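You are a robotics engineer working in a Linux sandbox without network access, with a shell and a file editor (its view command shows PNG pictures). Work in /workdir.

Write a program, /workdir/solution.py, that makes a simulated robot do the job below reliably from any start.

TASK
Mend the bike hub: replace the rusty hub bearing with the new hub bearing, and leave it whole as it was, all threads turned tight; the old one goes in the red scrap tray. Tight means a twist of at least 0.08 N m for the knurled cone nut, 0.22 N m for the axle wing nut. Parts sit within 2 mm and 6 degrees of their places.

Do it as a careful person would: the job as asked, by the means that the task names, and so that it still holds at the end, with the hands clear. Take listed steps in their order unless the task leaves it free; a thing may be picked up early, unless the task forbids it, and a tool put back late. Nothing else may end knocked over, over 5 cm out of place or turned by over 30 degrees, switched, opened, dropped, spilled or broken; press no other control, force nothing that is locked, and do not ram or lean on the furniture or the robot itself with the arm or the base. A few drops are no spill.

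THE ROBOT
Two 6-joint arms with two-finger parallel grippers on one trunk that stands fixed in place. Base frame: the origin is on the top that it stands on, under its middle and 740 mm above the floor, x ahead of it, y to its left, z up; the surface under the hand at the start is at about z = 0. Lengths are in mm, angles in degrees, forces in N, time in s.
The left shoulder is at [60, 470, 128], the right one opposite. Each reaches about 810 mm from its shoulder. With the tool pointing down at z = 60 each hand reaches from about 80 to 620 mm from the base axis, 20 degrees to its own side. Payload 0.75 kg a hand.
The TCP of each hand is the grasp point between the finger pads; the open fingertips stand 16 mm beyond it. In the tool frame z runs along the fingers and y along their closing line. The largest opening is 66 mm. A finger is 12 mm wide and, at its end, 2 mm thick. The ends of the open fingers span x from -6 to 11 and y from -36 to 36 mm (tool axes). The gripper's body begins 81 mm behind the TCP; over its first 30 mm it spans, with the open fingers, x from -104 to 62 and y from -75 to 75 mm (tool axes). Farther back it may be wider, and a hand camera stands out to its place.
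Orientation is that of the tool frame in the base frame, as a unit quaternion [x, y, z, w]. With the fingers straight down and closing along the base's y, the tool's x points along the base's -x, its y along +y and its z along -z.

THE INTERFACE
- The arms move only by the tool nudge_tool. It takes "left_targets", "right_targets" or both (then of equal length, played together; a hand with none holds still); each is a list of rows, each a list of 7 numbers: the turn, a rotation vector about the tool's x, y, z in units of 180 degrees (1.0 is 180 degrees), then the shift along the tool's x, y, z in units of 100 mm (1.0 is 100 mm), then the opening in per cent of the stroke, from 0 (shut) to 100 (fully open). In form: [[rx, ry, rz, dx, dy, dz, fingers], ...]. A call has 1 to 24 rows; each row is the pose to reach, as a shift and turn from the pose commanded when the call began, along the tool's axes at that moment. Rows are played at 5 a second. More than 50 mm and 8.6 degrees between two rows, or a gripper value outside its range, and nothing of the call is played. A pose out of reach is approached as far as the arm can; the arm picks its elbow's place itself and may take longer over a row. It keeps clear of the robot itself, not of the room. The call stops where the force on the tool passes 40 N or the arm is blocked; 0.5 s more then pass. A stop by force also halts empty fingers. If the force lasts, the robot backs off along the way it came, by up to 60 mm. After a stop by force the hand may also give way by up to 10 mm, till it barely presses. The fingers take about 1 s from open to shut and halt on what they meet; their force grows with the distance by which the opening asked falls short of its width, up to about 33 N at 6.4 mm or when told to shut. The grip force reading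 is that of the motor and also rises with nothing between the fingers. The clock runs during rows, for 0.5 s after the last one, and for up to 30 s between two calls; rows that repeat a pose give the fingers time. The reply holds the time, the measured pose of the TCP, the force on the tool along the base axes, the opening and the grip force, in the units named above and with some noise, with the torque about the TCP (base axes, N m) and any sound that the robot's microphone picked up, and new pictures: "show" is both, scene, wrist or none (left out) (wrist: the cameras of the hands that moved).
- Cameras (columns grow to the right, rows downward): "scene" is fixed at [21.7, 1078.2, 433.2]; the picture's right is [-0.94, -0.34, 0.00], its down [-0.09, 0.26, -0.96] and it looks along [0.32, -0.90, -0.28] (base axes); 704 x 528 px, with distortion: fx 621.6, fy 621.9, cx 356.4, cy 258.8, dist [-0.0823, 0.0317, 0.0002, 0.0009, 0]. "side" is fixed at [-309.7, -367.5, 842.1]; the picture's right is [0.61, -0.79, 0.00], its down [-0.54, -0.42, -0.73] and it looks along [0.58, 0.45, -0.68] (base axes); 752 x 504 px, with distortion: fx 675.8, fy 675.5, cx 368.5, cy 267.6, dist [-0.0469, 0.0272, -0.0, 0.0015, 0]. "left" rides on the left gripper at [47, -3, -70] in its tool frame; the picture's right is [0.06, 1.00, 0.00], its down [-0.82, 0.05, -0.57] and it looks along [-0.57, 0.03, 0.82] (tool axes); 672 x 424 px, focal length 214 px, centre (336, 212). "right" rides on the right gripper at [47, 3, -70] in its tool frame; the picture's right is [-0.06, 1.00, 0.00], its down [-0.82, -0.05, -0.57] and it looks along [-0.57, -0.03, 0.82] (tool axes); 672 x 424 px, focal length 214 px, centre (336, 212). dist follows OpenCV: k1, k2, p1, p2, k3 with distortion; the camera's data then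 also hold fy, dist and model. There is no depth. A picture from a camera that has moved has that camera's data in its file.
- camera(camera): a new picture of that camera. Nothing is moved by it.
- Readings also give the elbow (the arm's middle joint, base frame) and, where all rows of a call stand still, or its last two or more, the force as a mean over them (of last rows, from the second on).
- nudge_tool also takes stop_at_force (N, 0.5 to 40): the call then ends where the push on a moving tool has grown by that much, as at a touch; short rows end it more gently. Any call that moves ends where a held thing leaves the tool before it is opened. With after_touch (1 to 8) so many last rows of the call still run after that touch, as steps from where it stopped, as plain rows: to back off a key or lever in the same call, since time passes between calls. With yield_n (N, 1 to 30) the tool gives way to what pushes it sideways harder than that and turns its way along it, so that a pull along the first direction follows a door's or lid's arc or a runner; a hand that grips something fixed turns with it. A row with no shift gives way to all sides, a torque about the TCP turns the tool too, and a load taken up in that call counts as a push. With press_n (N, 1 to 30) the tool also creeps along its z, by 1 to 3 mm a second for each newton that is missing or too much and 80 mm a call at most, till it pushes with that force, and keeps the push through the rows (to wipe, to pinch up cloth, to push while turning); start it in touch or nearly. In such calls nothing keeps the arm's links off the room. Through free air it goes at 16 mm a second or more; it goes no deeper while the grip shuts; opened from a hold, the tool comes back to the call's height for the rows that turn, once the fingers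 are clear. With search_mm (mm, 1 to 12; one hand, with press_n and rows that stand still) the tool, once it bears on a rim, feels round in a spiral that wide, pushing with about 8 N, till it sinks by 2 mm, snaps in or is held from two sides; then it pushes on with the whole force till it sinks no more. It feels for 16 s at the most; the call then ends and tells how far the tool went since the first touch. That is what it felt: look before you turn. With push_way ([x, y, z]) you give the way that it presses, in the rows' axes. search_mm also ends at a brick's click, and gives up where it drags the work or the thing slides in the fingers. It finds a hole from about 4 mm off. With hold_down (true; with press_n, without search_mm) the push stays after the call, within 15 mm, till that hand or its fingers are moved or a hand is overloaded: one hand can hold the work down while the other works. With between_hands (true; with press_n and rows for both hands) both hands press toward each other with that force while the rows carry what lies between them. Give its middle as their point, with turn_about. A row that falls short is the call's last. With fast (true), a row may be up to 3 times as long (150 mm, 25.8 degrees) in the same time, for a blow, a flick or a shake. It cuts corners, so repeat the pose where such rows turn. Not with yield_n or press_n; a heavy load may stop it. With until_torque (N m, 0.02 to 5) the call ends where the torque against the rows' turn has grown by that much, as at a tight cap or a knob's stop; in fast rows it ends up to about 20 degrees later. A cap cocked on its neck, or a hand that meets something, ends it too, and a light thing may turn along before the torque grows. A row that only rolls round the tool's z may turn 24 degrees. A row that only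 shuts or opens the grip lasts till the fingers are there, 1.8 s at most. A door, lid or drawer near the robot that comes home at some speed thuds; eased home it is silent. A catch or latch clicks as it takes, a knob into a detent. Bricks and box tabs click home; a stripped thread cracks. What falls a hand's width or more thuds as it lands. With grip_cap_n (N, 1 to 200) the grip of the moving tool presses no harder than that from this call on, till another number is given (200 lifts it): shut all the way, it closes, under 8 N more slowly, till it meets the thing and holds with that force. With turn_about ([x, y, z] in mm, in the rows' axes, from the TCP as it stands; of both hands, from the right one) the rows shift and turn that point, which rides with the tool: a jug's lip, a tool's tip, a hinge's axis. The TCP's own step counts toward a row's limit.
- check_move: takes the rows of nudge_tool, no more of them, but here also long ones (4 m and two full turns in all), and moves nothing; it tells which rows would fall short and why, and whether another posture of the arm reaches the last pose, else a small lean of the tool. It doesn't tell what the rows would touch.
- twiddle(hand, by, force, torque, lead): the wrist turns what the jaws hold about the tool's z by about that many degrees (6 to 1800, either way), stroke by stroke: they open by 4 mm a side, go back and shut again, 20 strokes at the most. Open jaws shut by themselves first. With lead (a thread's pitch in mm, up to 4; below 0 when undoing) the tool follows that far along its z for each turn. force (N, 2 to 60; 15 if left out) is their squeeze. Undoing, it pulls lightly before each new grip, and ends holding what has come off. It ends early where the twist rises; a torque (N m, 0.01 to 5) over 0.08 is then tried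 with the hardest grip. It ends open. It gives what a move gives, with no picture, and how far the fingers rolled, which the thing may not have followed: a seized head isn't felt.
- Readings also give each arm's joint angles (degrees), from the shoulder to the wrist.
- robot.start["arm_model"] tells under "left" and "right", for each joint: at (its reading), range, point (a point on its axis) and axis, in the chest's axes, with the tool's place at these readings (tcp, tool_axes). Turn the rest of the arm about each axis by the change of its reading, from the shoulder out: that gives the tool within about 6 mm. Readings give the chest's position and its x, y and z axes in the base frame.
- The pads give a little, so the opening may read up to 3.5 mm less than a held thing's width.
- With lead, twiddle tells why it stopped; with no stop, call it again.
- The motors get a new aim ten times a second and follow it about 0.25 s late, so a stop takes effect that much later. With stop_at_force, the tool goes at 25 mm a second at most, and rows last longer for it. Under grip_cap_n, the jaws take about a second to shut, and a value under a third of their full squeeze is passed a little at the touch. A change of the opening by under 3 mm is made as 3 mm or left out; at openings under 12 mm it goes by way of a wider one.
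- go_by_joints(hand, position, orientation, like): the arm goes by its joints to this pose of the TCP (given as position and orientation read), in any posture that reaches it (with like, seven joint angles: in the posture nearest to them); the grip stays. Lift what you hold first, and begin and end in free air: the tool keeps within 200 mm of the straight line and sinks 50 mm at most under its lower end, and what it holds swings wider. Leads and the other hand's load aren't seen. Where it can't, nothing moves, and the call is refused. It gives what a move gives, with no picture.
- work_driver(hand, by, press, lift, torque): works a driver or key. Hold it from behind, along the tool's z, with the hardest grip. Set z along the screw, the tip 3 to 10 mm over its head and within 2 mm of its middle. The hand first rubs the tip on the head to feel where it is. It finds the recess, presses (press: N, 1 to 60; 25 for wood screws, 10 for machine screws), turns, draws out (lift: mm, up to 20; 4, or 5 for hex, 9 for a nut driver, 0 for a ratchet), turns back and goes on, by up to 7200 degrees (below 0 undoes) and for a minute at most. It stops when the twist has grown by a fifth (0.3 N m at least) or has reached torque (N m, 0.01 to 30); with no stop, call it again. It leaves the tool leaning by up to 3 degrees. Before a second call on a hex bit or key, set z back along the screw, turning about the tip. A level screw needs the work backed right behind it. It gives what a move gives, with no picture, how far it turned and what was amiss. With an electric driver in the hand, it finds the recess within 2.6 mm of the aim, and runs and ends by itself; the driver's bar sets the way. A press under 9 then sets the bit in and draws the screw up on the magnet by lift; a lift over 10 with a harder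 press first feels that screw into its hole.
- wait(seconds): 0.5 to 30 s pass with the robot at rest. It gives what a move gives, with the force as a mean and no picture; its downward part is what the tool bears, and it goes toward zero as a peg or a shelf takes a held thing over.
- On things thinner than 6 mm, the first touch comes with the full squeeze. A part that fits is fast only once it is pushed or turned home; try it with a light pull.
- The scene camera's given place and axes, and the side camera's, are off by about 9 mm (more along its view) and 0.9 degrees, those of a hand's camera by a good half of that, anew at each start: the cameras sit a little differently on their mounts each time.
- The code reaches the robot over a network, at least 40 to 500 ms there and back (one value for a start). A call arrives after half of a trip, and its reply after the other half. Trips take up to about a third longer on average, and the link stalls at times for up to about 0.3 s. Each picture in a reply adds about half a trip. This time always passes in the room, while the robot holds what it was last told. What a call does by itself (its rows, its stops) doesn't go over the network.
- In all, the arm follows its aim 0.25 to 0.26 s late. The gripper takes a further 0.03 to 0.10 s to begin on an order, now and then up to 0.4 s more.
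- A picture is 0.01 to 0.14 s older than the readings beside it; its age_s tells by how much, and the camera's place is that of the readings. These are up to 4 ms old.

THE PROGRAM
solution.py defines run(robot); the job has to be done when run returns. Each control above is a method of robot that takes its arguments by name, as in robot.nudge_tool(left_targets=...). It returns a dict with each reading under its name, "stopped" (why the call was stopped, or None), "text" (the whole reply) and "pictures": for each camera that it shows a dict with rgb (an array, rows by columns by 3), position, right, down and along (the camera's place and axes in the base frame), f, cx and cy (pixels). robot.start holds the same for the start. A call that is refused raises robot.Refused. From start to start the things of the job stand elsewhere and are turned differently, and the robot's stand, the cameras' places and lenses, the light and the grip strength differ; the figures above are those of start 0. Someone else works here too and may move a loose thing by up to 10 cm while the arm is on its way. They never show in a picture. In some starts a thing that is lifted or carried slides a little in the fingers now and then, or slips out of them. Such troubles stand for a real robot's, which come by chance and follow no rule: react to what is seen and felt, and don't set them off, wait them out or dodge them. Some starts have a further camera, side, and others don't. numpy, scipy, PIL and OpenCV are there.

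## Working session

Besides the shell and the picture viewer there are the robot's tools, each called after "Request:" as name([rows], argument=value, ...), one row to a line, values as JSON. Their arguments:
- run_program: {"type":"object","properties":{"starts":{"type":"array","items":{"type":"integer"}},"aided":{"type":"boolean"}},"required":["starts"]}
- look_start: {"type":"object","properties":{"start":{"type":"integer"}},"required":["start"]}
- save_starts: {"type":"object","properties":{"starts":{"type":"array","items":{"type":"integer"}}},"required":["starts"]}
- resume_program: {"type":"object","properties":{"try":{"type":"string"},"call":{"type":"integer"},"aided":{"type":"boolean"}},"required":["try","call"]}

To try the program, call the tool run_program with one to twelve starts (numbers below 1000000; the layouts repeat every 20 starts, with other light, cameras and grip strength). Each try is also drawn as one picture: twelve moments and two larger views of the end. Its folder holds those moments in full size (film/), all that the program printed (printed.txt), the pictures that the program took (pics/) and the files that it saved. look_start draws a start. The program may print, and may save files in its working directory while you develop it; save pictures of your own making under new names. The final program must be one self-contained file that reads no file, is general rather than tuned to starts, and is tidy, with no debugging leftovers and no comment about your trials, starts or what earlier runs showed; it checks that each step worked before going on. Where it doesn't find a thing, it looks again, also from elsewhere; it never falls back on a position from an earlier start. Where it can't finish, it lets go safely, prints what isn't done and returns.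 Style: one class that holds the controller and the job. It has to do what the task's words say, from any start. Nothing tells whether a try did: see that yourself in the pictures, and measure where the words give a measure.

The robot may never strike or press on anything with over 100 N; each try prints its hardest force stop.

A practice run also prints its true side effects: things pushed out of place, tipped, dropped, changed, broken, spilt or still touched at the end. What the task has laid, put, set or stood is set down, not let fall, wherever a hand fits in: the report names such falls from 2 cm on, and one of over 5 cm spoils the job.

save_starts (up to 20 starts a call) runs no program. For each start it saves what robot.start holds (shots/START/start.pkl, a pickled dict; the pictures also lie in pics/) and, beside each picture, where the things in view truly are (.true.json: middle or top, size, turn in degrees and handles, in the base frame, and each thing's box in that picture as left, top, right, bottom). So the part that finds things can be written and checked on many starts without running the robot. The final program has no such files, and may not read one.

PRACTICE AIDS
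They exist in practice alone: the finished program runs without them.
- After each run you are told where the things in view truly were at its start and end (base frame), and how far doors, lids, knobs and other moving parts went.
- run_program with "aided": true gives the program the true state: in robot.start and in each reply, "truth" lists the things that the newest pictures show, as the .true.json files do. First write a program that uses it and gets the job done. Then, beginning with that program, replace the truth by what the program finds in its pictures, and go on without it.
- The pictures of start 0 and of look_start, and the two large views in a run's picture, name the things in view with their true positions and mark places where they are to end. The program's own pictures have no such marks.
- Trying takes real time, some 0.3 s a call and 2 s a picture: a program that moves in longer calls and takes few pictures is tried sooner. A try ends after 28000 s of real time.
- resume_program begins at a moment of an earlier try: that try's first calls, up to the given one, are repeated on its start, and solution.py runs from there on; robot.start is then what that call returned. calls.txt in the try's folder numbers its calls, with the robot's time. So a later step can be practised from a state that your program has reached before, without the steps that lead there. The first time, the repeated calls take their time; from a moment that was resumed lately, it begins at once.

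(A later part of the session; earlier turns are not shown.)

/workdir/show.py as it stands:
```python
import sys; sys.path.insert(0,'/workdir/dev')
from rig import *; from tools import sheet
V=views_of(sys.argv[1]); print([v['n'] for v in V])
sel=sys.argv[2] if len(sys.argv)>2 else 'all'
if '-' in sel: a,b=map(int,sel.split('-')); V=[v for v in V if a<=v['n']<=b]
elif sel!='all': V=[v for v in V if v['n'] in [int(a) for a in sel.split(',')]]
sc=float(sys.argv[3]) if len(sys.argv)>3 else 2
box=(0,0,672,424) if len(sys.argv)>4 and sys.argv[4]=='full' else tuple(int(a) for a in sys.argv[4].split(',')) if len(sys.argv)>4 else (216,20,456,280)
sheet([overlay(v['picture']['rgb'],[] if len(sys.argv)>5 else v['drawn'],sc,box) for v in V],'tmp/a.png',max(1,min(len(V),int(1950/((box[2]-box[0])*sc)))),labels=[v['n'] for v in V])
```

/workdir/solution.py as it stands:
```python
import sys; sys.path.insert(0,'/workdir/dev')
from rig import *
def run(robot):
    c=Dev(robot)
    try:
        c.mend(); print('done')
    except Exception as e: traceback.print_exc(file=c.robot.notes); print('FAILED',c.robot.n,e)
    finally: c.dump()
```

```bash
cd /workdir; cat runs/028_start0/notes.txt | cut -c1-200; tail -5 runs/028_start0/trace.txt
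```

```text
[0] calibrate [-3.23  3.82 -6.7   0.1   0.03 -0.31] 1.00
[3] calibrate [-0.01 -0.03  0.01 -0.03  0.01 -0.02] 0.99
[3] calibrate [ 0.67 -0.58 -1.14 -2.03  0.04  0.41] 0.74
[5] calibrate [-0.   -0.01  0.01 -0.01  0.01 -0.01] 1.00
[5] calibrate [-0.87  3.47 -0.29 -0.47  0.16 -0.04] 0.66
[7] calibrate [-0.   -0.01 -0.    0.01 -0.01 -0.01] 0.96
[7] calibrate [ 0.35  2.11  0.64 -0.29 -0.02 -0.24] 0.73
[9] calibrate [-0.    0.01  0.    0.01 -0.    0.01] 1.00
[9] calibrate [-0.47 -0.82  0.88  0.08  0.16  0.03] 0.68
[11] calibrate [-0.01 -0.    0.   -0.   -0.01 -0.  ] 0.96
[11] calibrate [-2.19 -2.22  2.34 -0.23  0.1  -0.05] 0.68
[13] calibrate [ 0.    0.   -0.01  0.01 -0.    0.01] 1.00
[13] calibrate [-1.37 -0.65  0.   -0.08 -0.02 -0.03] 0.70
[13] tray [ 244. -186.] [156. 112.] 90.00
[13] match new [200.02 138.     0.01] 0.00 [ 0.12 -0.34  0.01 -0.    0.   -0.  ] 0.42 1.00
[13] spot [196.9  137.34   0.  ] 1.75 0.42
[13] match new [198.77 139.46   0.02] -0.00 [ 0.28  0.3   0.02  0.01  0.   -0.  ] 1.00 1.00
[13] spot [195.48 140.16   0.  ] 1.75 1.00
[13] match new [197.56 139.23   0.06] 0.00 [ 1.22  0.32  0.06  0.   -0.   -0.  ] 0.90 1.00
[13] spot [199.34 137.9    0.  ] 1.50 0.90
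[13] match new [197.94 138.88  -0.03] -0.00 [ 0.    0.4  -0.03 -0.   -0.01  0.  ] 0.86 1.00
[13] spot [197.94 136.49   0.  ] 1.75 0.86
[13] match new [196.39 140.26  -0.01] -0.00 [-1.56  2.51 -0.01 -0.02 -0.02  0.  ] 0.71 1.00
[13] spot [194.95 139.75   0.  ] 1.58 0.71
[13] MARK remove wing 13 t 28.70 wall 20 cpu 2
[15] match wing [247.58 100.   157.2 ] 90.11 [-0.45  0.04  1.2  -0.01 -0.02  0.11] 0.91 1.00
[15] calibrate [-0.98  0.57  1.23  0.02 -0.   -0.03] 0.79
[18] calibrate [-0.08 -0.32  0.58 -0.12 -0.1  -0.07] 0.84
[21] undo 156.62 [  0.2    0.64 174.04] 152.40 -0.04 [-1.8, 3.3, 2.0] 15.60
[26] undo 157.25 [  0.28   0.43 176.26] 152.10 -0.08 [-1.3, 2.8, 2.3] 15.20
[30] undo 157.88 [  0.03   0.96 177.18] 152.10 -0.07 [-3.4, 6.9, -0.4] 15.20
[36] undo 158.50 [ -0.07  -1.   177.48] 152.40 -0.02 [-1.0, 1.4, 0.4] 15.20
[44] undo 159.12 [ -0.04  -2.16 177.3 ] 152.40 -0.08 [2.9, -6.5, 4.1] 15.60
[50] undo 159.75 [  0.22   0.72 179.73] 153.00 -0.08 [-2.8, 7.9, 3.3] 15.20
[56] undo 160.38 [ -0.21   0.44 179.49] 154.00 -0.03 [5.0, -10.4, 0.1] 15.20
[61] undo 161.00 [ -0.08   1.59 180.11] 153.90 -0.05 [0.2, 0.7, 0.5] 15.40
[67] undo 161.62 [ -0.12   1.06 182.39] 154.50 -0.02 [-5.4, 10.8, -3.3] 14.80
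[73] undo 162.25 [ -0.16  -0.02 180.6 ] 154.70 -0.04 [-5.4, 10.3, -1.0] 15.60
[80] undo 162.88 [  0.15   0.17 181.64] 154.50 -0.04 [-7.2, 12.0, -4.5] 15.40
[86] undo 163.50 [  0.06   0.23 182.02] 154.90 -0.02 [-3.5, 5.8, -2.3] 15.40
[90] undo 164.12 [ -0.16  -0.26 182.47] 155.20 -0.01 [-0.4, 0.8, 0.2] 15.40
[91] pull 8.44 [-1.0, 2.4, -6.2] 15.40
[92] pull 12.84 [0.2, -0.5, -6.6] 15.40
[93] lifted 187.57 [-7.0, 10.9, -6.8] 15.40
[94] held wing [-0.1  -0.17 17.86] [ 0.    0.18  0.47 -0.28  0.07  8.13] 0.90 15.40
[94] calibrate [-0.05  0.76 -0.37 -0.02  0.02  0.01] 0.74
[97] held wing [-0.11 -0.15 17.98] [-0.01  0.16  0.35 -0.16  0.06  7.71] 0.89 15.40
[99] set down wing [311.78 228.72   2.14] [-2.3, 2.1, 23.3]
[102] match wing [311.97 228.71   2.59] 150.27 [-0.16 -0.09  0.45 -0.01  0.    0.71] 0.89 1.00
[102] MARK remove spacer 102 t 177.30 wall 132 cpu 3
[102] grip spacer -60.00 0.00 137.06
[104] match spacer [248.35 100.78 145.92] 0.00 [-0.63  0.55  1.92  0.02 -0.02 -0.  ] 0.96 0.96
[104] calibrate [-0.16  0.26  1.08 -0.02 -0.13 -0.03] 0.80
[106] calibrate [-0.07 -0.12  0.62 -0.04 -0.09 -0.02] 0.79
[109] lifted 188.42 [0.4, -0.8, -7.3] 20.40
[110] held spacer [ 2.23  0.03 18.51] [-0.05  0.15  0.16  0.02 -0.02 -0.  ] 0.97 20.40
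[110] calibrate [-0.02  0.29 -0.15  0.06 -0.06 -0.02] 0.74
[112] held spacer [ 2.15 -0.01 18.57] [-0.04  0.06  0.1   0.01 -0.01 -0.  ] 1.00 20.40
[114] set down spacer [168.97   4.43  -0.7 ] [1.3, -3.6, 13.4]
[117] match spacer [168.61   4.65  -0.24] -30.04 [ 0.38  0.01  0.46  0.01 -0.   -0.  ] 0.95 1.00
[117] MARK remove cone 117 t 201.20 wall 156 cpu 4
[120] match cone [249.49 100.44 130.79] -0.00 [ 0.1  -0.12  1.79  0.07  0.01 -0.  ] 0.79 0.83
[120] calibrate [-0.38  0.18  0.47  0.06  0.05  0.03] 0.77
[122] calibrate [-0.19 -0.01  0.45  0.01  0.03  0.  ] 0.84
[125] undo 129.89 [  0.17  -0.34 149.56] 159.80 -0.02 [-1.6, 4.6, 1.8] 29.20
[132] undo 130.78 [  0.32  -0.84 150.81] 160.20 -0.02 [2.7, -3.8, 2.7] 28.40
[140] undo 131.67 [  0.03   0.52 152.33] 160.60 -0.01 [0.0, 0.9, 0.1] 28.80
[148] undo 132.56 [  0.37  -1.22 152.47] 160.80 -0.04 [1.2, -2.1, -0.3] 28.80
[156] undo 133.44 [  0.13  -1.19 153.63] 160.70 0.01 [-4.1, 7.4, 0.5] 28.40
[163] undo 134.33 [  0.3   -0.5  154.84] 160.90 -0.06 [-0.3, 1.6, 0.1] 29.20
[170] undo 135.22 [  0.25  -1.76 155.17] 161.40 -0.02 [-0.3, 0.4, -1.4] 28.40
[171] pull 5.74 [3.0, -5.2, -6.5] 28.40
[172] pull 10.82 [0.9, -2.4, -9.0] 28.40
[173] lifted 187.56 [-4.1, 7.4, -6.9] 28.40
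[174] held cone [-1.86 -0.08 19.64] [ 0.38  0.07  0.34  0.42 -0.45  0.  ] 0.86 28.40
[174] calibrate [-0.13  0.33  0.22  0.05  0.01  0.01] 0.90
[177] held cone [-1.8  -0.04 19.58] [ 0.31  0.08  0.4  -0.18 -0.37  0.  ] 0.96 28.40
[179] set down cone [360.77  99.97  -0.61] [4.0, -6.9, 12.0]
[182] match cone [360.37 100.36   0.05] -60.03 [ 0.26 -0.15  0.67 -0.01  0.03 -0.  ] 0.92 1.00
[182] MARK remove sprocket 182 t 318.50 wall 253 cpu 5
[182] grip sprocket -60.00 0.00 118.07
[184] match sprocket [249.27 100.93 117.68] -0.10 [-0.33  0.47  0.68  0.07 -0.   -0.1 ] 0.88 1.00
[184] calibrate [ 0.09  0.18  0.44 -0.07 -0.14 -0.01] 0.91
[187] calibrate [ 0.34 -0.06 -0.12 -0.02 -0.11  0.01] 0.94
[191] lifted 185.40 [0.7, -1.2, -7.9] 41.80
[192] held sprocket [ 2.87 -0.07 19.82] [-0.19  0.18  0.11  0.11 -0.11  0.14] 0.91 41.80
[192] calibrate [-0.27  0.15 -0.07  0.04 -0.02 -0.01] 0.91
[194] held sprocket [ 2.84 -0.05 19.86] [-0.15  0.16  0.06  0.03 -0.07  0.09] 0.93 41.80
[196] set down sprocket [202.28 260.33   1.58] [-4.9, 7.7, 35.4]
[199] match sprocket [202.6  261.71   3.46] 0.75 [-0.47  0.57  1.89 -0.12 -0.14  0.4 ] 0.90 1.00
[199] MARK remove shell 199 t 346.50 wall 285 cpu 6
[199] grip shell -90.00 0.00 111.20
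[201] match shell [249.53 100.72  56.94] 0.57 [-0.23 -0.05 -0.06 -0.   -0.04  0.57] 0.84 0.96
[201] calibrate [-0.18  0.03  0.06  0.01 -0.02  0.02] 0.90
[203] calibrate [ 0.06 -0.14 -0.04 -0.02 -0.02  0.02] 0.86
[208] lifted 189.84 [-7.2, 13.9, -10.2] 33.20
[209] held shell [ 0.57 -0.47 78.29] [-0.48 -1.03 -0.3  -0.3   0.42 -0.92] 0.86 33.20
[209] calibrate [-0.44  0.28 -0.07  0.02  0.04  0.  ] 0.96
[211] held shell [ 0.43 -0.36 78.21] [-0.36 -1.16 -0.22 -0.46  0.32 -0.59] 0.85 33.20
[213] set down shell [ 73.58 116.53   0.11] [-1.4, 7.6, 9.2]
[216] match shell [ 73.95 117.09   0.37] 0.25 [ 0.36 -0.26  0.27 -0.09 -0.16 -2.94] 0.87 1.00
[216] MARK remove old 216 t 375.20 wall 310 cpu 7
[216] grip old -75.00 38.00 56.81
[218] match old [249.36 101.7   56.72] 0.00 [-0.23  0.94  1.72  0.02 -0.04 -0.  ] 0.91 0.88
[218] calibrate [-0.06  0.31  1.46 -0.2  -0.06  0.13] 0.90
[220] calibrate [ 0.06 -0.89  0.81 -0.18 -0.03 -0.13] 0.79
Traceback (most recent call last):
  File "solution.py", line 6, in run
    c.mend(); print('done')
    ~~~~~~^^
  File "/workdir/dev/job.py", line 1335, in mend
    self.remove(name)
    ~~~~~~~~~~~^^^^^^
  File "/workdir/dev/rig.py", line 47, in remove
    def remove(s,name): s.mark('remove '+name); return HubMender.remove(s,name)
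                                                       ~~~~~~~~~~~~~~~~^^^^^^^^
  File "/workdir/dev/job.py", line 1311, in remove
    self.take_off(name)
    ~~~~~~~~~~~~~^^^^^^
  File "/workdir/dev/job.py", line 1161, in take_off
    raise RuntimeError(f"the {this.label} sticks on the axle")
RuntimeError: the rusty bearing sticks on the axle
223 nudge_tool t=386.3 w=318 {'left_targets': 1} p=[263.0, 105.1, 76.5] F=[2.4, -2.1, 1.3] M=[0.15, 0.31, -0.13] gap=46.0,0.1 q=[56.8, 1.1, 0.0, 130.2, 43.3, 12.7, -54.8] []
224 nudge_tool t=387.4 w=319 {'left_targets': 1} p=[259.8, 106.3, 74.9] F=[-2.7, 2.9, 0.2] M=[-0.16, -0.19, 0.23] gap=46.0,0.0 q=[56.8, 1.1, 0.0, 130.2, 42.8, 13.6, -55.2] []
225 nudge_tool t=388.3 w=319 {'left_targets': 1} p=[260.3, 104.8, 75.8] F=[-1.0, 0.7, 2.6] M=[0.12, 0.21, -0.26] gap=46.0,0.0 q=[56.8, 1.1, 0.0, 130.2, 44.6, 13.4, -56.9] []
226 nudge_tool t=389.7 w=320 {'left_targets': 1} p=[261.3, 105.2, 75.9] F=[1.4, 1.3, 3.2] M=[0.23, 0.21, -0.19] gap=28.8,33.0 q=[56.8, 1.1, 0.0, 130.2, 44.2, 13.1, -56.0] []
227 nudge_tool t=391.7 w=322 {'left_targets': 24} p=[260.3, 103.6, 97.5] F=[-2.4, -0.4, -0.3] M=[0.05, -0.45, 0.23] gap=9.6,32.9 q=[56.9, -1.6, 0.0, 128.2, 33.9, 17.0, -45.5] ['stopped in row 6 (left hand): the held thing left the tool; the commanded pose is now the measured one']
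```

```bash
cd /workdir; tail -32 runs/028_start14/notes.txt | cut -c1-200; tail -8 runs/028_start14/trace.txt;  tail -4 runs/028_start6/trace.txt
```

```text
[66] undo 162.88 [  0.19   0.16 181.45] 153.50 -0.02 [-0.7, 1.2, 2.2] 15.70
[70] undo 163.50 [ -0.03   0.66 182.1 ] 153.70 -0.06 [0.1, 0.9, 2.0] 15.70
[74] undo 164.12 [  0.59   0.75 182.22] 153.90 -0.01 [0.2, 1.2, 2.7] 15.90
[75] pull 5.83 [0.8, -2.3, -5.3] 15.70
[76] pull 11.67 [1.1, -2.3, -7.1] 15.70
[77] lifted 188.03 [-5.0, 8.9, -5.0] 15.70
[78] held wing [ 0.73  0.04 18.  ] [ 0.11  0.05  0.08 -0.08  0.66  7.36] 0.86 15.70
[78] calibrate [ 0.05  0.75 -0.28 -0.13  0.05 -0.01] 0.63
[81] held wing [ 0.75  0.03 17.88] [ 0.09  0.04  0.21 -0.03  0.22  7.33] 0.86 15.70
[83] set down wing [389.13 149.68   1.09] [-1.1, 1.8, 12.7]
[86] match wing [389.08 149.27   1.14] -59.52 [ 0.33 -0.25  0.05  0.01  0.02  0.3 ] 0.90 1.00
[86] MARK remove spacer 86 t 170.00 wall 126 cpu 3
[86] grip spacer -60.00 0.00 86.72
[88] match spacer [260.6  101.53 145.16] 0.00 [-0.05  0.84  1.16  0.02 -0.01 -0.  ] 0.91 1.00
[88] calibrate [ 0.14 -0.22  0.45  0.02 -0.08 -0.03] 0.76
[91] calibrate [-0.28  0.06  0.81 -0.03 -0.04 -0.  ] 0.80
Traceback (most recent call last):
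  File "solution.py", line 6, in run
    c.mend(); print('done')
    ~~~~~~^^
  File "/workdir/dev/job.py", line 1335, in mend
    self.remove(name)
    ~~~~~~~~~~~^^^^^^
  File "/workdir/dev/rig.py", line 47, in remove
    def remove(s,name): s.mark('remove '+name); return HubMender.remove(s,name)
                                                       ~~~~~~~~~~~~~~~~^^^^^^^^
  File "/workdir/dev/job.py", line 1311, in remove
    self.take_off(name)
    ~~~~~~~~~~~~~^^^^^^
  File "/workdir/dev/job.py", line 1161, in take_off
    raise RuntimeError(f"the {this.label} sticks on the axle")
RuntimeError: the spacer sticks on the axle
86 nudge_tool t=170.0 w=126 {'left_targets': 1, 'show': 'wrist'} p=[386.3, 149.6, 48.6] F=[2.0, -1.1, -7.5] M=[-0.1, -0.28, -0.02] gap=60.3,0.2 q=[44.4, 26.3, 0.0, 87.8, 0.2, 66.8, -14.7] []
87 nudge_tool t=173.6 w=129 {'left_targets': 12} p=[263.3, 96.5, 192.9] F=[1.2, -3.3, 3.6] M=[0.22, 0.2, 0.0] gap=38.4,0.2 q=[61.7, 13.2, 0.0, 79.5, -0.6, 87.6, 1.9] []
88 nudge_tool t=174.5 w=129 {'left_targets': 1, 'show': 'wrist'} p=[263.3, 96.6, 192.7] F=[1.0, -3.0, 4.3] M=[0.22, 0.25, -0.01] gap=38.4,0.0 q=[61.7, 13.2, 0.0, 79.6, -0.6, 87.6, 1.9] []
89 nudge_tool t=176.3 w=131 {'left_targets': 4} p=[262.0, 96.9, 166.3] F=[-0.5, -1.5, 4.9] M=[0.23, 0.25, -0.02] gap=38.4,0.2 q=[61.9, 13.2, 0.0, 84.6, -0.7, 82.1, 2.2] []
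90 nudge_tool t=177.3 w=131 {'left_targets': 1} p=[261.3, 97.5, 163.2] F=[1.3, -1.7, 4.6] M=[0.18, 0.24, 0.02] gap=38.4,0.1 q=[61.9, 13.2, 0.0, 85.2, -0.7, 81.6, 2.2] []
91 nudge_tool t=178.3 w=132 {'left_targets': 1, 'show': 'wrist'} p=[261.3, 97.5, 163.0] F=[0.7, -1.6, 4.7] M=[0.18, 0.19, 0.04] gap=38.4,0.0 q=[61.9, 13.2, 0.0, 85.2, -0.7, 81.6, 2.2] []
92 nudge_tool t=179.8 w=134 {'left_targets': 1} p=[261.3, 97.6, 162.7] F=[-0.9, 1.5, 4.0] M=[-0.09, 0.04, 0.02] gap=20.5,27.1 q=[61.9, 13.2, 0.0, 85.2, -0.7, 81.6, 2.2] []
93 nudge_tool t=182.4 w=136 {'left_targets': 7} p=[261.4, 98.9, 205.7] F=[-1.0, 3.2, -1.7] M=[-0.2, 0.0, -0.05] gap=0.0,19.7 q=[61.9, 12.5, 0.0, 78.1, -0.9, 89.7, 2.1] ['stopped in row 7 (left hand): the held thing left the tool; the commanded pose is now the measured one']
214 nudge_tool t=369.0 w=302 {'left_targets': 1, 'show': 'wrist'} p=[209.5, 58.4, 73.4] F=[1.0, -2.9, 4.7] M=[0.29, 0.16, -0.15] gap=46.2,0.0 q=[67.6, 5.0, 0.0, 124.1, 21.4, 15.0, -25.8] []
215 nudge_tool t=370.0 w=302 {'left_targets': 1} p=[210.0, 58.1, 70.9] F=[0.8, 0.4, 4.3] M=[0.22, 0.25, -0.08] gap=46.2,0.0 q=[67.6, 5.4, 0.0, 124.1, 21.4, 14.7, -26.0] []
216 nudge_tool t=371.2 w=304 {'left_targets': 1} p=[209.6, 58.2, 70.5] F=[0.2, 0.2, 7.2] M=[0.39, 0.09, -0.12] gap=28.9,33.1 q=[67.5, 5.4, 0.0, 124.2, 22.8, 14.7, -27.7] []
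217 nudge_tool t=373.3 w=306 {'left_targets': 24} p=[209.8, 58.7, 93.9] F=[-1.8, 1.3, 1.9] M=[-0.03, -0.51, 0.21] gap=9.5,32.9 q=[67.3, 2.6, 0.0, 122.2, 18.0, 19.7, -23.2] ['stopped in row 7 (left hand): the held thing left the tool; the commanded pose is now the measured one']
```

```bash
cd /workdir; python3 show.py 028_start0 216-227 3; grep -n "left the tool" -B6 runs/028_start0/trace.txt | cut -c1-260 | head; ls runs/028_start0 runs/028_start0/film; grep -l "tilt\|38" runs/02[0-4]*/printed.txt | head
```

```text
[0, 3, 5, 7, 9, 11, 13, 15, 18, 94, 97, 102, 104, 106, 110, 112, 117, 120, 122, 174, 177, 182, 184, 187, 192, 194, 199, 201, 203, 209, 211, 216, 218, 220]
221-221 nudge_tool t=384.3 w=317 {'left_targets': 1} p=[260.1, 105.5, 75.5] F=[-1.6, 2.3, 4.4] M=[0.16, 0.23, -0.19] gap=46.0,0.1 q=[56.8, 1.1, 0.0, 130.1, 43.5, 13.5, -55.7] []
222-222 nudge_tool t=385.4 w=317 {'left_targets': 1} p=[260.9, 104.3, 76.8] F=[-0.1, 0.2, 3.3] M=[0.13, 0.18, -0.21] gap=46.0,0.1 q=[56.8, 1.1, 0.0, 130.2, 45.0, 13.1, -56.7] []
223-223 nudge_tool t=386.3 w=318 {'left_targets': 1} p=[263.0, 105.1, 76.5] F=[2.4, -2.1, 1.3] M=[0.15, 0.31, -0.13] gap=46.0,0.1 q=[56.8, 1.1, 0.0, 130.2, 43.3, 12.7, -54.8] []
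224-224 nudge_tool t=387.4 w=319 {'left_targets': 1} p=[259.8, 106.3, 74.9] F=[-2.7, 2.9, 0.2] M=[-0.16, -0.19, 0.23] gap=46.0,0.0 q=[56.8, 1.1, 0.0, 130.2, 42.8, 13.6, -55.2] []
225-225 nudge_tool t=388.3 w=319 {'left_targets': 1} p=[260.3, 104.8, 75.8] F=[-1.0, 0.7, 2.6] M=[0.12, 0.21, -0.26] gap=46.0,0.0 q=[56.8, 1.1, 0.0, 130.2, 44.6, 13.4, -56.9] []
226-226 nudge_tool t=389.7 w=320 {'left_targets': 1} p=[261.3, 105.2, 75.9] F=[1.4, 1.3, 3.2] M=[0.23, 0.21, -0.19] gap=28.8,33.0 q=[56.8, 1.1, 0.0, 130.2, 44.2, 13.1, -56.0] []
227:227 nudge_tool t=391.7 w=322 {'left_targets': 24} p=[260.3, 103.6, 97.5] F=[-2.4, -0.4, -0.3] M=[0.05, -0.45, 0.23] gap=9.6,32.9 q=[56.9, -1.6, 0.0, 128.2, 33.9, 17.0, -45.5] ['stopped in row 6 (left hand): the held thing left the tool; the commanded pose 
runs/028_start0:
calls.txt
film
film.png
log.pkl
mark_102.pkl
mark_117.pkl
mark_13.pkl
mark_182.pkl
mark_199.pkl
mark_216.pkl
notes.txt
pics
printed.txt
solution.py
trace.txt
views.pkl

runs/028_start0/film:
00_0s.png
01_25s.png
02_44s.png
03_67s.png
04_91s.png
05_110s.png
06_140s.png
07_169s.png
08_218s.png
09_273s.png
10_327s.png
11_392s.png
runs/020_start0/printed.txt
runs/021_start0/printed.txt
runs/022_start0/printed.txt
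runs/023_start0/printed.txt
runs/024_start0/printed.txt
```

View /workdir/tmp/a.png

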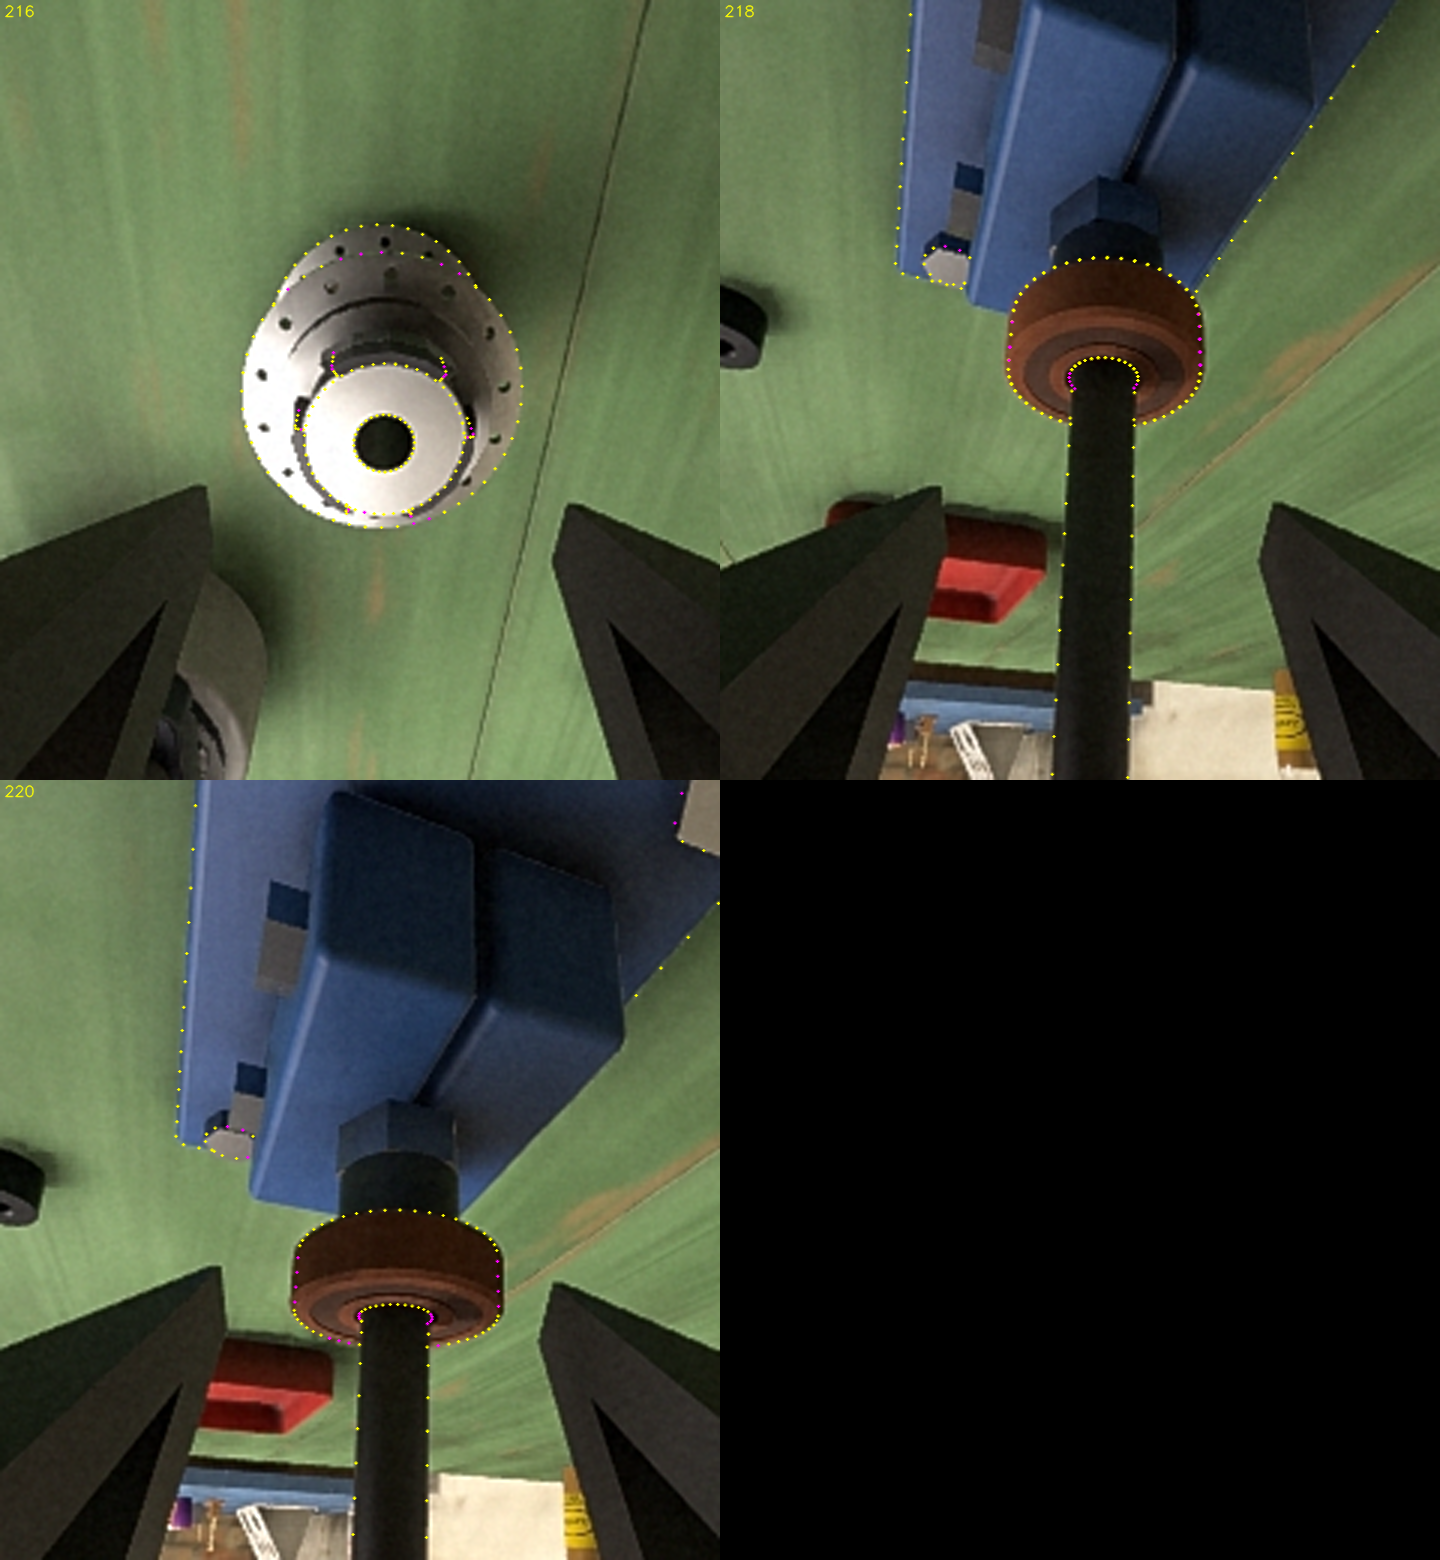

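```bash
cd /workdir; for r in 020 021 022; do echo == $r; cut -c1-220 runs/${r}_start0/printed.txt | tail -45; done | head -150; sed -n 1,80p runs/021_start0/solution.py
```

```text
== 020
resumed at 503 798.6 798.6
124 n 504 part-hub [  0.27  -0.63 133.59] axis [-0.54  0.37] F [-1.7 -3.5  9.8] M [0.39, 0.02, 0.31] gap 28.2 None
120 n 505 part-hub [  0.83  -0.39 132.63] axis [-0.71  0.39] F [-5.3  8.  18.9] M [0.46, 0.05, 0.26] gap 28.2 None
116 n 506 part-hub [  0.98  -0.46 130.  ] axis [-0.85  0.68] F [-5.5  5.9 20.4] M [0.45, -0.03, 0.27] gap 28.0 None
110 n 507 part-hub [  1.41  -0.37 126.24] axis [-1.03  0.91] F [-6.7  8.  22.9] M [0.48, -0.04, 0.29] gap 28.0 None
0.726027397260274 [ 6.9   0.12 16.99] (array([ 0.45, -0.03,  1.27, -0.61,  0.17,  0.  ]), np.float64(0.726027397260274), 73)
   truth new hub bearing [260.0, 100.0, 133.0] [29.0, 29.0, 9.0] 119.0 4 [128.0, 138.0]
100 n 509 part-hub [  4.51  -0.76 115.2 ] axis [-1.25  1.23] F [-4.8  5.3 20.6] M [0.33, -0.09, 0.25] gap 27.8 None
90 n 510 part-hub [  7.48  -1.23 102.38] axis [-1.49  1.11] F [ 2.1 -2.2 14.7] M [0.23, -0.02, 0.29] gap 23.8 None
80 n 511 part-hub [ 8.07 -1.36 92.21] axis [-1.53  1.13] F [-0.3 -1.8 17.9] M [0.24, -0.03, 0.24] gap 21.8 None
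70 n 512 part-hub [ 8.07 -1.92 82.21] axis [-1.24  1.36] F [ 1.2 -1.7 16.4] M [0.22, 0.04, 0.29] gap 20.0 None
0.40816326530612246 [ 7.1   0.45 16.94] (array([-0.18,  0.33, -0.1 ,  0.11, -0.77,  0.  ]), np.float64(0.40816326530612246), 49)
   truth new hub bearing [260.0, 100.0, 131.0] [29.0, 29.0, 9.0] 121.0 6 [124.0, 137.0]
60 n 514 part-hub [ 1.91  0.29 70.52] axis [-0.99 -0.2 ] F [-7.5  4.3 20.4] M [0.8, -0.31, 0.29] gap 9.6 None
50 n 515 part-hub [ 1.98  0.26 70.65] axis [-1.5   0.13] F [ 0.4  0.3 -1.8] M [0.25, 0.03, 0.24] gap 9.6 stopped in row 5 (left hand): the force on the tool passed its limit at 41 N (the readings are from after the stop)
MARK pushed 515 t 816.5
== 021
   truth new hub bearing [260.0, 100.0, 141.0] [29.0, 29.0, 9.0] 118.0 0 [136.0, 145.0]
see 0.972972972972973 {'place': array([151.66, 224.44,   0.36]), 'turn': np.float64(-90.0000000833216)}
see 0.8928571428571429 {'place': array([151.94, 224.48,   0.44]), 'turn': np.float64(-90.00000018365529)}
see 0.9 {'place': array([151.88, 224.47,   0.27]), 'turn': np.float64(-90.0000017305647)} [151.99 224.74  76.99] [-0.5  1.1  0.5]
grasp [-0.83  0.63 76.56]
held 0.9173553719008265 [-0.59  0.63 76.77] (array([-0.24,  0.63, -0.22,  0.05,  0.08,  0.  ]), np.float64(0.9173553719008265), 121) 33.2
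held 0.9016393442622951 [-0.89  0.64 76.78] (array([ 0.3 ,  0.01, -0.  ,  0.  , -0.25, -0.  ]), np.float64(0.9016393442622951), 122) 33.2
0.9344262295081968 [-0.86  0.55 76.85] (array([-0.03, -0.09, -0.07, -0.03,  0.15,  0.  ]), np.float64(0.9344262295081968), 122)
True (array([ 0.05, -0.4 , -0.05, -0.04, -0.  , -0.01]), np.float64(1.0), 66)
0.9256198347107438 [-0.88  0.54 76.91] (array([ 0.02, -0.01, -0.06, -0.  ,  0.03,  0.  ]), np.float64(0.9256198347107438), 121)
True (array([-0.33, -0.11, -0.08, -0.01,  0.03,  0.  ]), np.float64(1.0), 67)
 n 538 part-hub [  0.17   0.01 168.22] axis [-0.13  0.2 ] F [  8.8 -16.4   4.7] M [0.24, 0.2, -0.06] gap 33.0 None
MARK shell over axle 538 t 847.7
163 n 539 part-hub [  0.11   0.07 162.9 ] axis [-0.06  0.07] F [ 3.5 -4.6  3.9] M [0.26, 0.05, 0.02] gap 33.0 None
158 n 540 part-hub [ -0.75   0.17 159.5 ] axis [0.09 0.01] F [  7.8 -15.3   4.6] M [0.32, 0.09, -0.01] gap 33.0 None
153 n 541 part-hub [ -1.37   0.98 154.03] axis [ 0.19 -0.15] F [  9.4 -16.6   3.7] M [0.32, 0.05, 0.01] gap 33.0 None
148 n 542 part-hub [ -1.16   0.78 148.24] axis [ 0.15 -0.1 ] F [  9.2 -16.6   3.2] M [0.29, 0.07, -0.03] gap 33.0 None
143 n 543 part-hub [ -0.73  -0.35 142.57] axis [0.01 0.18] F [  9.2 -16.5   4.6] M [0.24, 0.07, -0.04] gap 33.0 None
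0.9173553719008265 [-0.81  0.55 76.85] (array([-0.07,  0.02,  0.06,  0.01,  0.03,  0.  ]), np.float64(0.9173553719008265), 121)
   truth new hub bearing [260.0, 100.0, 141.0] [29.0, 29.0, 9.0] 118.0 1 [136.0, 145.0]
   truth flanged hub shell [259.0, 100.0, 179.0] [54.0, 54.0, 72.0] -89.0 0 [143.0, 216.0]
138 n 545 part-hub [  0.47  -0.47 139.57] axis [-0.21  0.32] F [  8.2 -13.8   5.2] M [0.28, 0.04, 0.0] gap 33.0 None
133 n 546 part-hub [  0.08  -0.04 138.93] axis [-0.32  0.6 ] F [ 5.1 -7.6  5.9] M [0.19, 0.05, -0.03] gap 33.0 None
128 n 547 part-hub [ -0.34  -0.95 135.2 ] axis [-0.43  1.  ] F [ 6.2 -9.9 12.5] M [0.37, 0.18, 0.0] gap 33.0 None
122 n 548 part-hub [ -0.4   -1.36 131.4 ] axis [-0.5   1.16] F [ 4.4 -8.1 15.3] M [0.36, 0.22, 0.01] gap 33.0 None
0.9344262295081968 [ 0.23  0.4  76.68] (array([-1.03, -0.15,  0.17, -0.1 ,  0.98, -0.  ]), np.float64(0.9344262295081968), 122)
   truth new hub bearing [260.0, 100.0, 135.0] [29.0, 29.0, 9.0] 118.0 0 [130.0, 139.0]
   truth flanged hub shell [259.0, 100.0, 168.0] [54.0, 54.0, 72.0] -89.0 0 [132.0, 204.0]
116 n 550 part-hub [ -0.24  -0.55 131.47] axis [-0.96  1.4 ] F [ 1.7 -5.7 13.7] M [0.54, 0.14, 0.0] gap 33.0 None
110 n 551 part-hub [  0.21  -1.97 123.57] axis [-0.8  1.6] F [ 1.2 -1.  16.8] M [0.54, 0.12, -0.01] gap 33.0 None
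100 n 552 part-hub [  0.22  -2.   111.76] axis [-0.73  1.62] F [ 1.3 -1.1 16.1] M [0.5, 0.16, 0.0] gap 33.0 None
0.9105691056910569 [ 1.44 -0.04 76.64] (array([-1.21, -0.44,  0.02, -0.4 ,  1.16, -0.  ]), np.float64(0.9105691056910569), 123)
   truth new hub bearing [260.0, 100.0, 115.0] [29.0, 29.0, 9.0] 118.0 1 [110.0, 119.0]
   truth flanged hub shell [260.0, 100.0, 148.0] [54.0, 54.0, 72.0] -89.0 1 [112.0, 185.0]
90 n 554 part-hub [ -0.1  -1.5 106.4] axis [-0.9   1.57] F [ 2.7 -4.  16.4] M [0.66, 0.29, -0.04] gap 33.0 None
80 n 555 part-hub [ 0.17 -1.5  92.29] axis [-0.67  1.32] F [ 0.8 -0.1 15.8] M [0.54, 0.12, -0.03] gap 33.0 None
70 n 556 part-hub [ 0.51 -1.38 82.04] axis [-0.54  1.25] F [ 0.9 -0.3 16.2] M [0.54, 0.22, 0.02] gap 33.0 None
60 n 557 part-hub [ 0.39 -1.52 72.81] axis [-0.46  1.26] F [ 0.2  0.5 16.9] M [0.56, 0.26, -0.04] gap 33.0 None
50 n 558 part-hub [ 0.23 -1.58 62.68] axis [-0.44  1.22] F [ 0.8  0.2 16.6] M [0.57, 0.27, 0.0] gap 33.0 None
0.8130081300813008 [ 1.88 -0.14 76.62] (array([-0.45, -0.09,  0.01, -0.09,  0.37, -0.  ]), np.float64(0.8130081300813008), 123)
   truth new hub bearing [260.0, 100.0, 66.0] [29.0, 29.0, 9.0] 118.0 1 [61.0, 70.0]
   truth flanged hub shell [260.0, 100.0, 99.0] [54.0, 54.0, 72.0] -89.0 1 [63.0, 136.0]
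42 n 560 part-hub [ 0.07 -1.39 56.58] axis [-0.6   1.33] F [ 2.  -2.5 21.8] M [0.88, 0.44, -0.07] gap 33.0 None
36 n 561 part-hub [ 0.2  -2.35 56.58] axis [-0.7   1.71] F [-0.8  0.9 32.9] M [1.14, 0.68, -0.05] gap 33.0 None
MARK shell pushed 561 t 880.1
== 022
grasp [ 0.78  0.34 21.37]
held 0.8734177215189873 [ 0.84 -0.01 21.28] (array([-0.04,  0.04,  0.09,  0.23, -0.03, -0.06]), np.float64(0.8734177215189873), 158) 41.8
held 0.9050632911392406 [ 0.81 -0.04 21.27] (array([-0.01, -0.04,  0.01, -0.24, -0.1 , -0.05]), np.float64(0.9050632911392406), 158) 41.8
0.879746835443038 [ 0.8  -0.03 21.26] (array([ 0.01, -0.  ,  0.  ,  0.01,  0.01, -0.  ]), np.float64(0.879746835443038), 158)
True (array([-0.07, -0.34,  0.04,  0.07, -0.02,  0.01]), np.float64(0.963302752293578), 109)
0.9240506329113924 [ 0.78 -0.02 21.3 ] (array([ 0.02, -0.02, -0.04, -0.02, -0.01, -0.04]), np.float64(0.9240506329113924), 158)
True (array([ 0.3 ,  0.21, -0.33,  0.01, -0.01,  0.  ]), np.float64(0.8758620689655172), 145)
hover n 611 part-hub [  1.34  -0.23 168.55] axis [-1.32  0.66] F [ 4.8 -8.6  1.1] M [-0.36, -0.07, 0.01] gap 41.8 None
 n 614 part-hub [ -0.07   0.3  132.23] axis [-0.09  0.27] F [  6.1 -13.3   0.3] M [0.17, 0.21, 0.01] gap 41.8 None
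MARK sprocket over shell 615 t 944.7
127 n 616 part-hub [ -0.1    0.89 128.98] axis [-0.11  0.23] F [ 0.6 -1.9  7.8] M [0.28, 0.15, -0.06] gap 41.8 None
122 n 617 part-hub [ -0.13   0.39 123.09] axis [-0.1   0.23] F [ 0.6 -1.   5.4] M [0.25, 0.16, -0.01] gap 41.8 None
117 n 618 part-hub [  0.03   0.08 118.74] axis [-0.04  0.12] F [ 1.2 -1.8  4.4] M [0.24, 0.17, 0.0] gap 41.8 None
112 n 619 part-hub [  0.45  -0.42 117.15] axis [-0.14  0.29] F [ 2.6 -4.9 14.1] M [0.49, 0.26, -0.03] gap 41.8 None
   truth flanged hub shell [260.0, 99.0, 93.0] [54.0, 54.0, 72.0] -89.0 0 [57.0, 129.0]
   truth three-lug sprocket [261.0, 99.0, 123.0] [69.0, 69.0, 12.0] -90.0 0 [117.0, 129.0]
left True (array([ 0.05, -0.25,  0.96,  0.02,  0.03,  0.1 ]), np.float64(0.8825065274151436), 383)
see 0.911504424778761 {'place': array([230.66, 237.13,   0.44]), 'turn': np.float64(2.6499547189354224e-07)}
see 0.9553571428571429 {'place': array([230.58, 237.05,   0.66]), 'turn': np.float64(5.700385641883296e-07)}
see 1.0 {'place': array([230.67, 237.13,   0.65]), 'turn': np.float64(2.3480838122696366e-06)} [230.28 237.92  21.89] [ 1.9 -2.6 -6.7]
grasp [-0.9  -0.11 21.56]
held 1.0 [-0.83 -0.03 21.45] (array([-0.06,  0.04,  0.11,  0.09, -0.21,  0.  ]), np.float64(1.0), 81) 29.2
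held 1.0 [-0.86 -0.01 21.44] (array([ 0.03, -0.02,  0.01, -0.12, -0.07,  0.  ]), np.float64(1.0), 81) 29.2
0.9135802469135802 [-1.14  0.01 21.62] (array([ 0.16, -0.23, -0.18, -0.28, -0.12,  0.  ]), np.float64(0.9135802469135802), 81)
True (array([-0.02,  0.13,  0.2 ,  0.19,  0.03,  0.11]), np.float64(0.900355871886121), 281)
0.9259259259259259 [-1.24 -0.03 21.71] (array([ 0.02, -0.1 , -0.09, -0.59, -0.11,  0.  ]), np.float64(0.9259259259259259), 81)
True (array([ 0.1 , -0.07,  0.11,  0.09,  0.01,  0.08]), np.float64(0.9662447257383966), 237)
hover n 662 part-hub [  0.34   0.17 168.71] axis [-0.14 -0.18] F [-7.7 12.9 -6.2] M [-0.3, -0.06, 0.03] gap 29.2 None
MARK cone over axle 662 t 1008.9
163 n 663 part-hub [  0.15   0.39 161.13] axis [-0.09 -0.09] F [ 4.6 -7.9  3.3] M [0.32, 0.07, 0.05] gap 29.2 None
158 n 664 part-hub [ -0.1    0.24 158.46] axis [-0.01 -0.05] F [ 1.1 -1.4  4.1] M [0.28, 0.11, 0.0] gap 29.2 None
150 n 665 part-hub [  0.75  -0.28 151.14] axis [ 0.03 -0.1 ] F [ 1.  -0.8  5.3] M [0.31, 0.12, 0.04] gap 29.2 None
143 n 666 part-hub [  0.7   -0.2  143.05] axis [ 0.1  -0.23] F [-1.3  1.1  5.4] M [0.31, 0.13, -0.03] gap 29.2 None
138 n 667 part-hub [  0.77  -0.14 138.93] axis [ 0.07 -0.2 ] F [-0.3  0.5  5.6] M [0.29, 0.15, 0.04] gap 29.2 None
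134 n 668 part-hub [ -1.12   0.94 135.1 ] axis [ 0.27 -0.37] F [ 2.2 -3.8 13.7] M [0.43, 0.21, -0.03] gap 28.6 None
131 n 669 part-hub [ -1.03   0.86 134.94] axis [ 0.11 -0.07] F [ 0.4 -1.6 16.1] M [0.49, 0.16, -0.05] gap 28.6 None
   truth knurled cone nut [260.0, 100.0, 143.0] [39.0, 39.0, 15.0] -36.0 0 [135.0, 150.0]
MARK cone on thread 670 t 1019.3
47.79999490323011 n 671 part-hub [ -0.95   0.71 134.17] axis [0.18 0.75] F [-1.3  2.3 13.4] M [0.13, 0.12, 0.04] gap 28.4 None
2.499993185600259 n 672 part-hub [ -0.16   0.77 134.11] axis [0.71 1.38] F [ 1.  -0.8 14.8] M [0.53, 0.08, 0.06] gap 28.4 None
-42.30000205365168 n 673 part-hub [ -0.37   0.49 133.8 ] axis [1.59 1.43] F [-0.3  1.5 13.5] M [0.48, 0.15, 0.0] gap 28.4 None
-87.5999975032644 n 674 part-hub [ -0.78   0.4  133.48] axis [2.25 0.87] F [-2.4  3.7  9.3] M [0.48, 0.09, 0.01] gap 28.4 None
-132.30000093982056 n 675 part-hub [ -0.53   0.62 133.12] axis [ 2.12 -0.01] F [-0.3  1.4  6. ] M [0.56, 0.06, 0.0] gap 28.4 None
-175.1000023319565 n 676 part-hub [ -0.4    0.36 132.98] axis [ 1.32 -0.52] F [ 1.3 -2.   8.5] M [0.49, -0.03, -0.01] gap 28.4 None
   truth knurled cone nut [260.0, 100.0, 142.0] [39.0, 39.0, 15.0] 62.0 0 [135.0, 150.0]
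import sys; sys.path.insert(0,'/workdir/dev')
from exp import *
def run(robot):
    c=mixin(Ctl)(robot); upgrade(c)
    try:
        c.go(over(c,134,0),3,free=False); c.fingers(50); c.held=None; c.look(); tr(c,'new')
        goto(c,hubxy(c)-[30,0],200,0,38); c.look(); tr(c,'new')
        c.things['shell']=dict(place=np.array([151,225.5,0.]),turn=-90)
        swing(c,at(c,[151,225],200,-90))
        pick(c,'shell',-90,0,77,0,60)
        goto(c,c.tool[:2,3],275,-90); c.go(over(c,190,-90)); v=c.look(); print(c.see_held(v),c.grasp[:3,3],c.debug); print(c.see_hub(v),c.debug)
        c.go(over(c,170,-90),8); c.settle(over(c,169,-90)); v=c.look(); print(c.see_held(v),c.grasp[:3,3],c.debug); print(c.see_hub(v),c.debug)
        c.settle(over(c,168,-90)); say(c); c.mark('shell over axle')
        for z in (163,158,153,148,143,138,133,128,122,116,110,100,90,80,70,60,50,42,36,32,28):
            c.go(over(c,z,-90),3,free=False); say(c,z)
            if z in (143,122,100,50,28): v=c.look(); print(c.see_held(v),c.grasp[:3,3],c.debug); tr(c,'new','shell')
            if c.reply['stopped'] or F(c)[2]>32: break
        c.mark('shell pushed')
    finally: c.dump()
```

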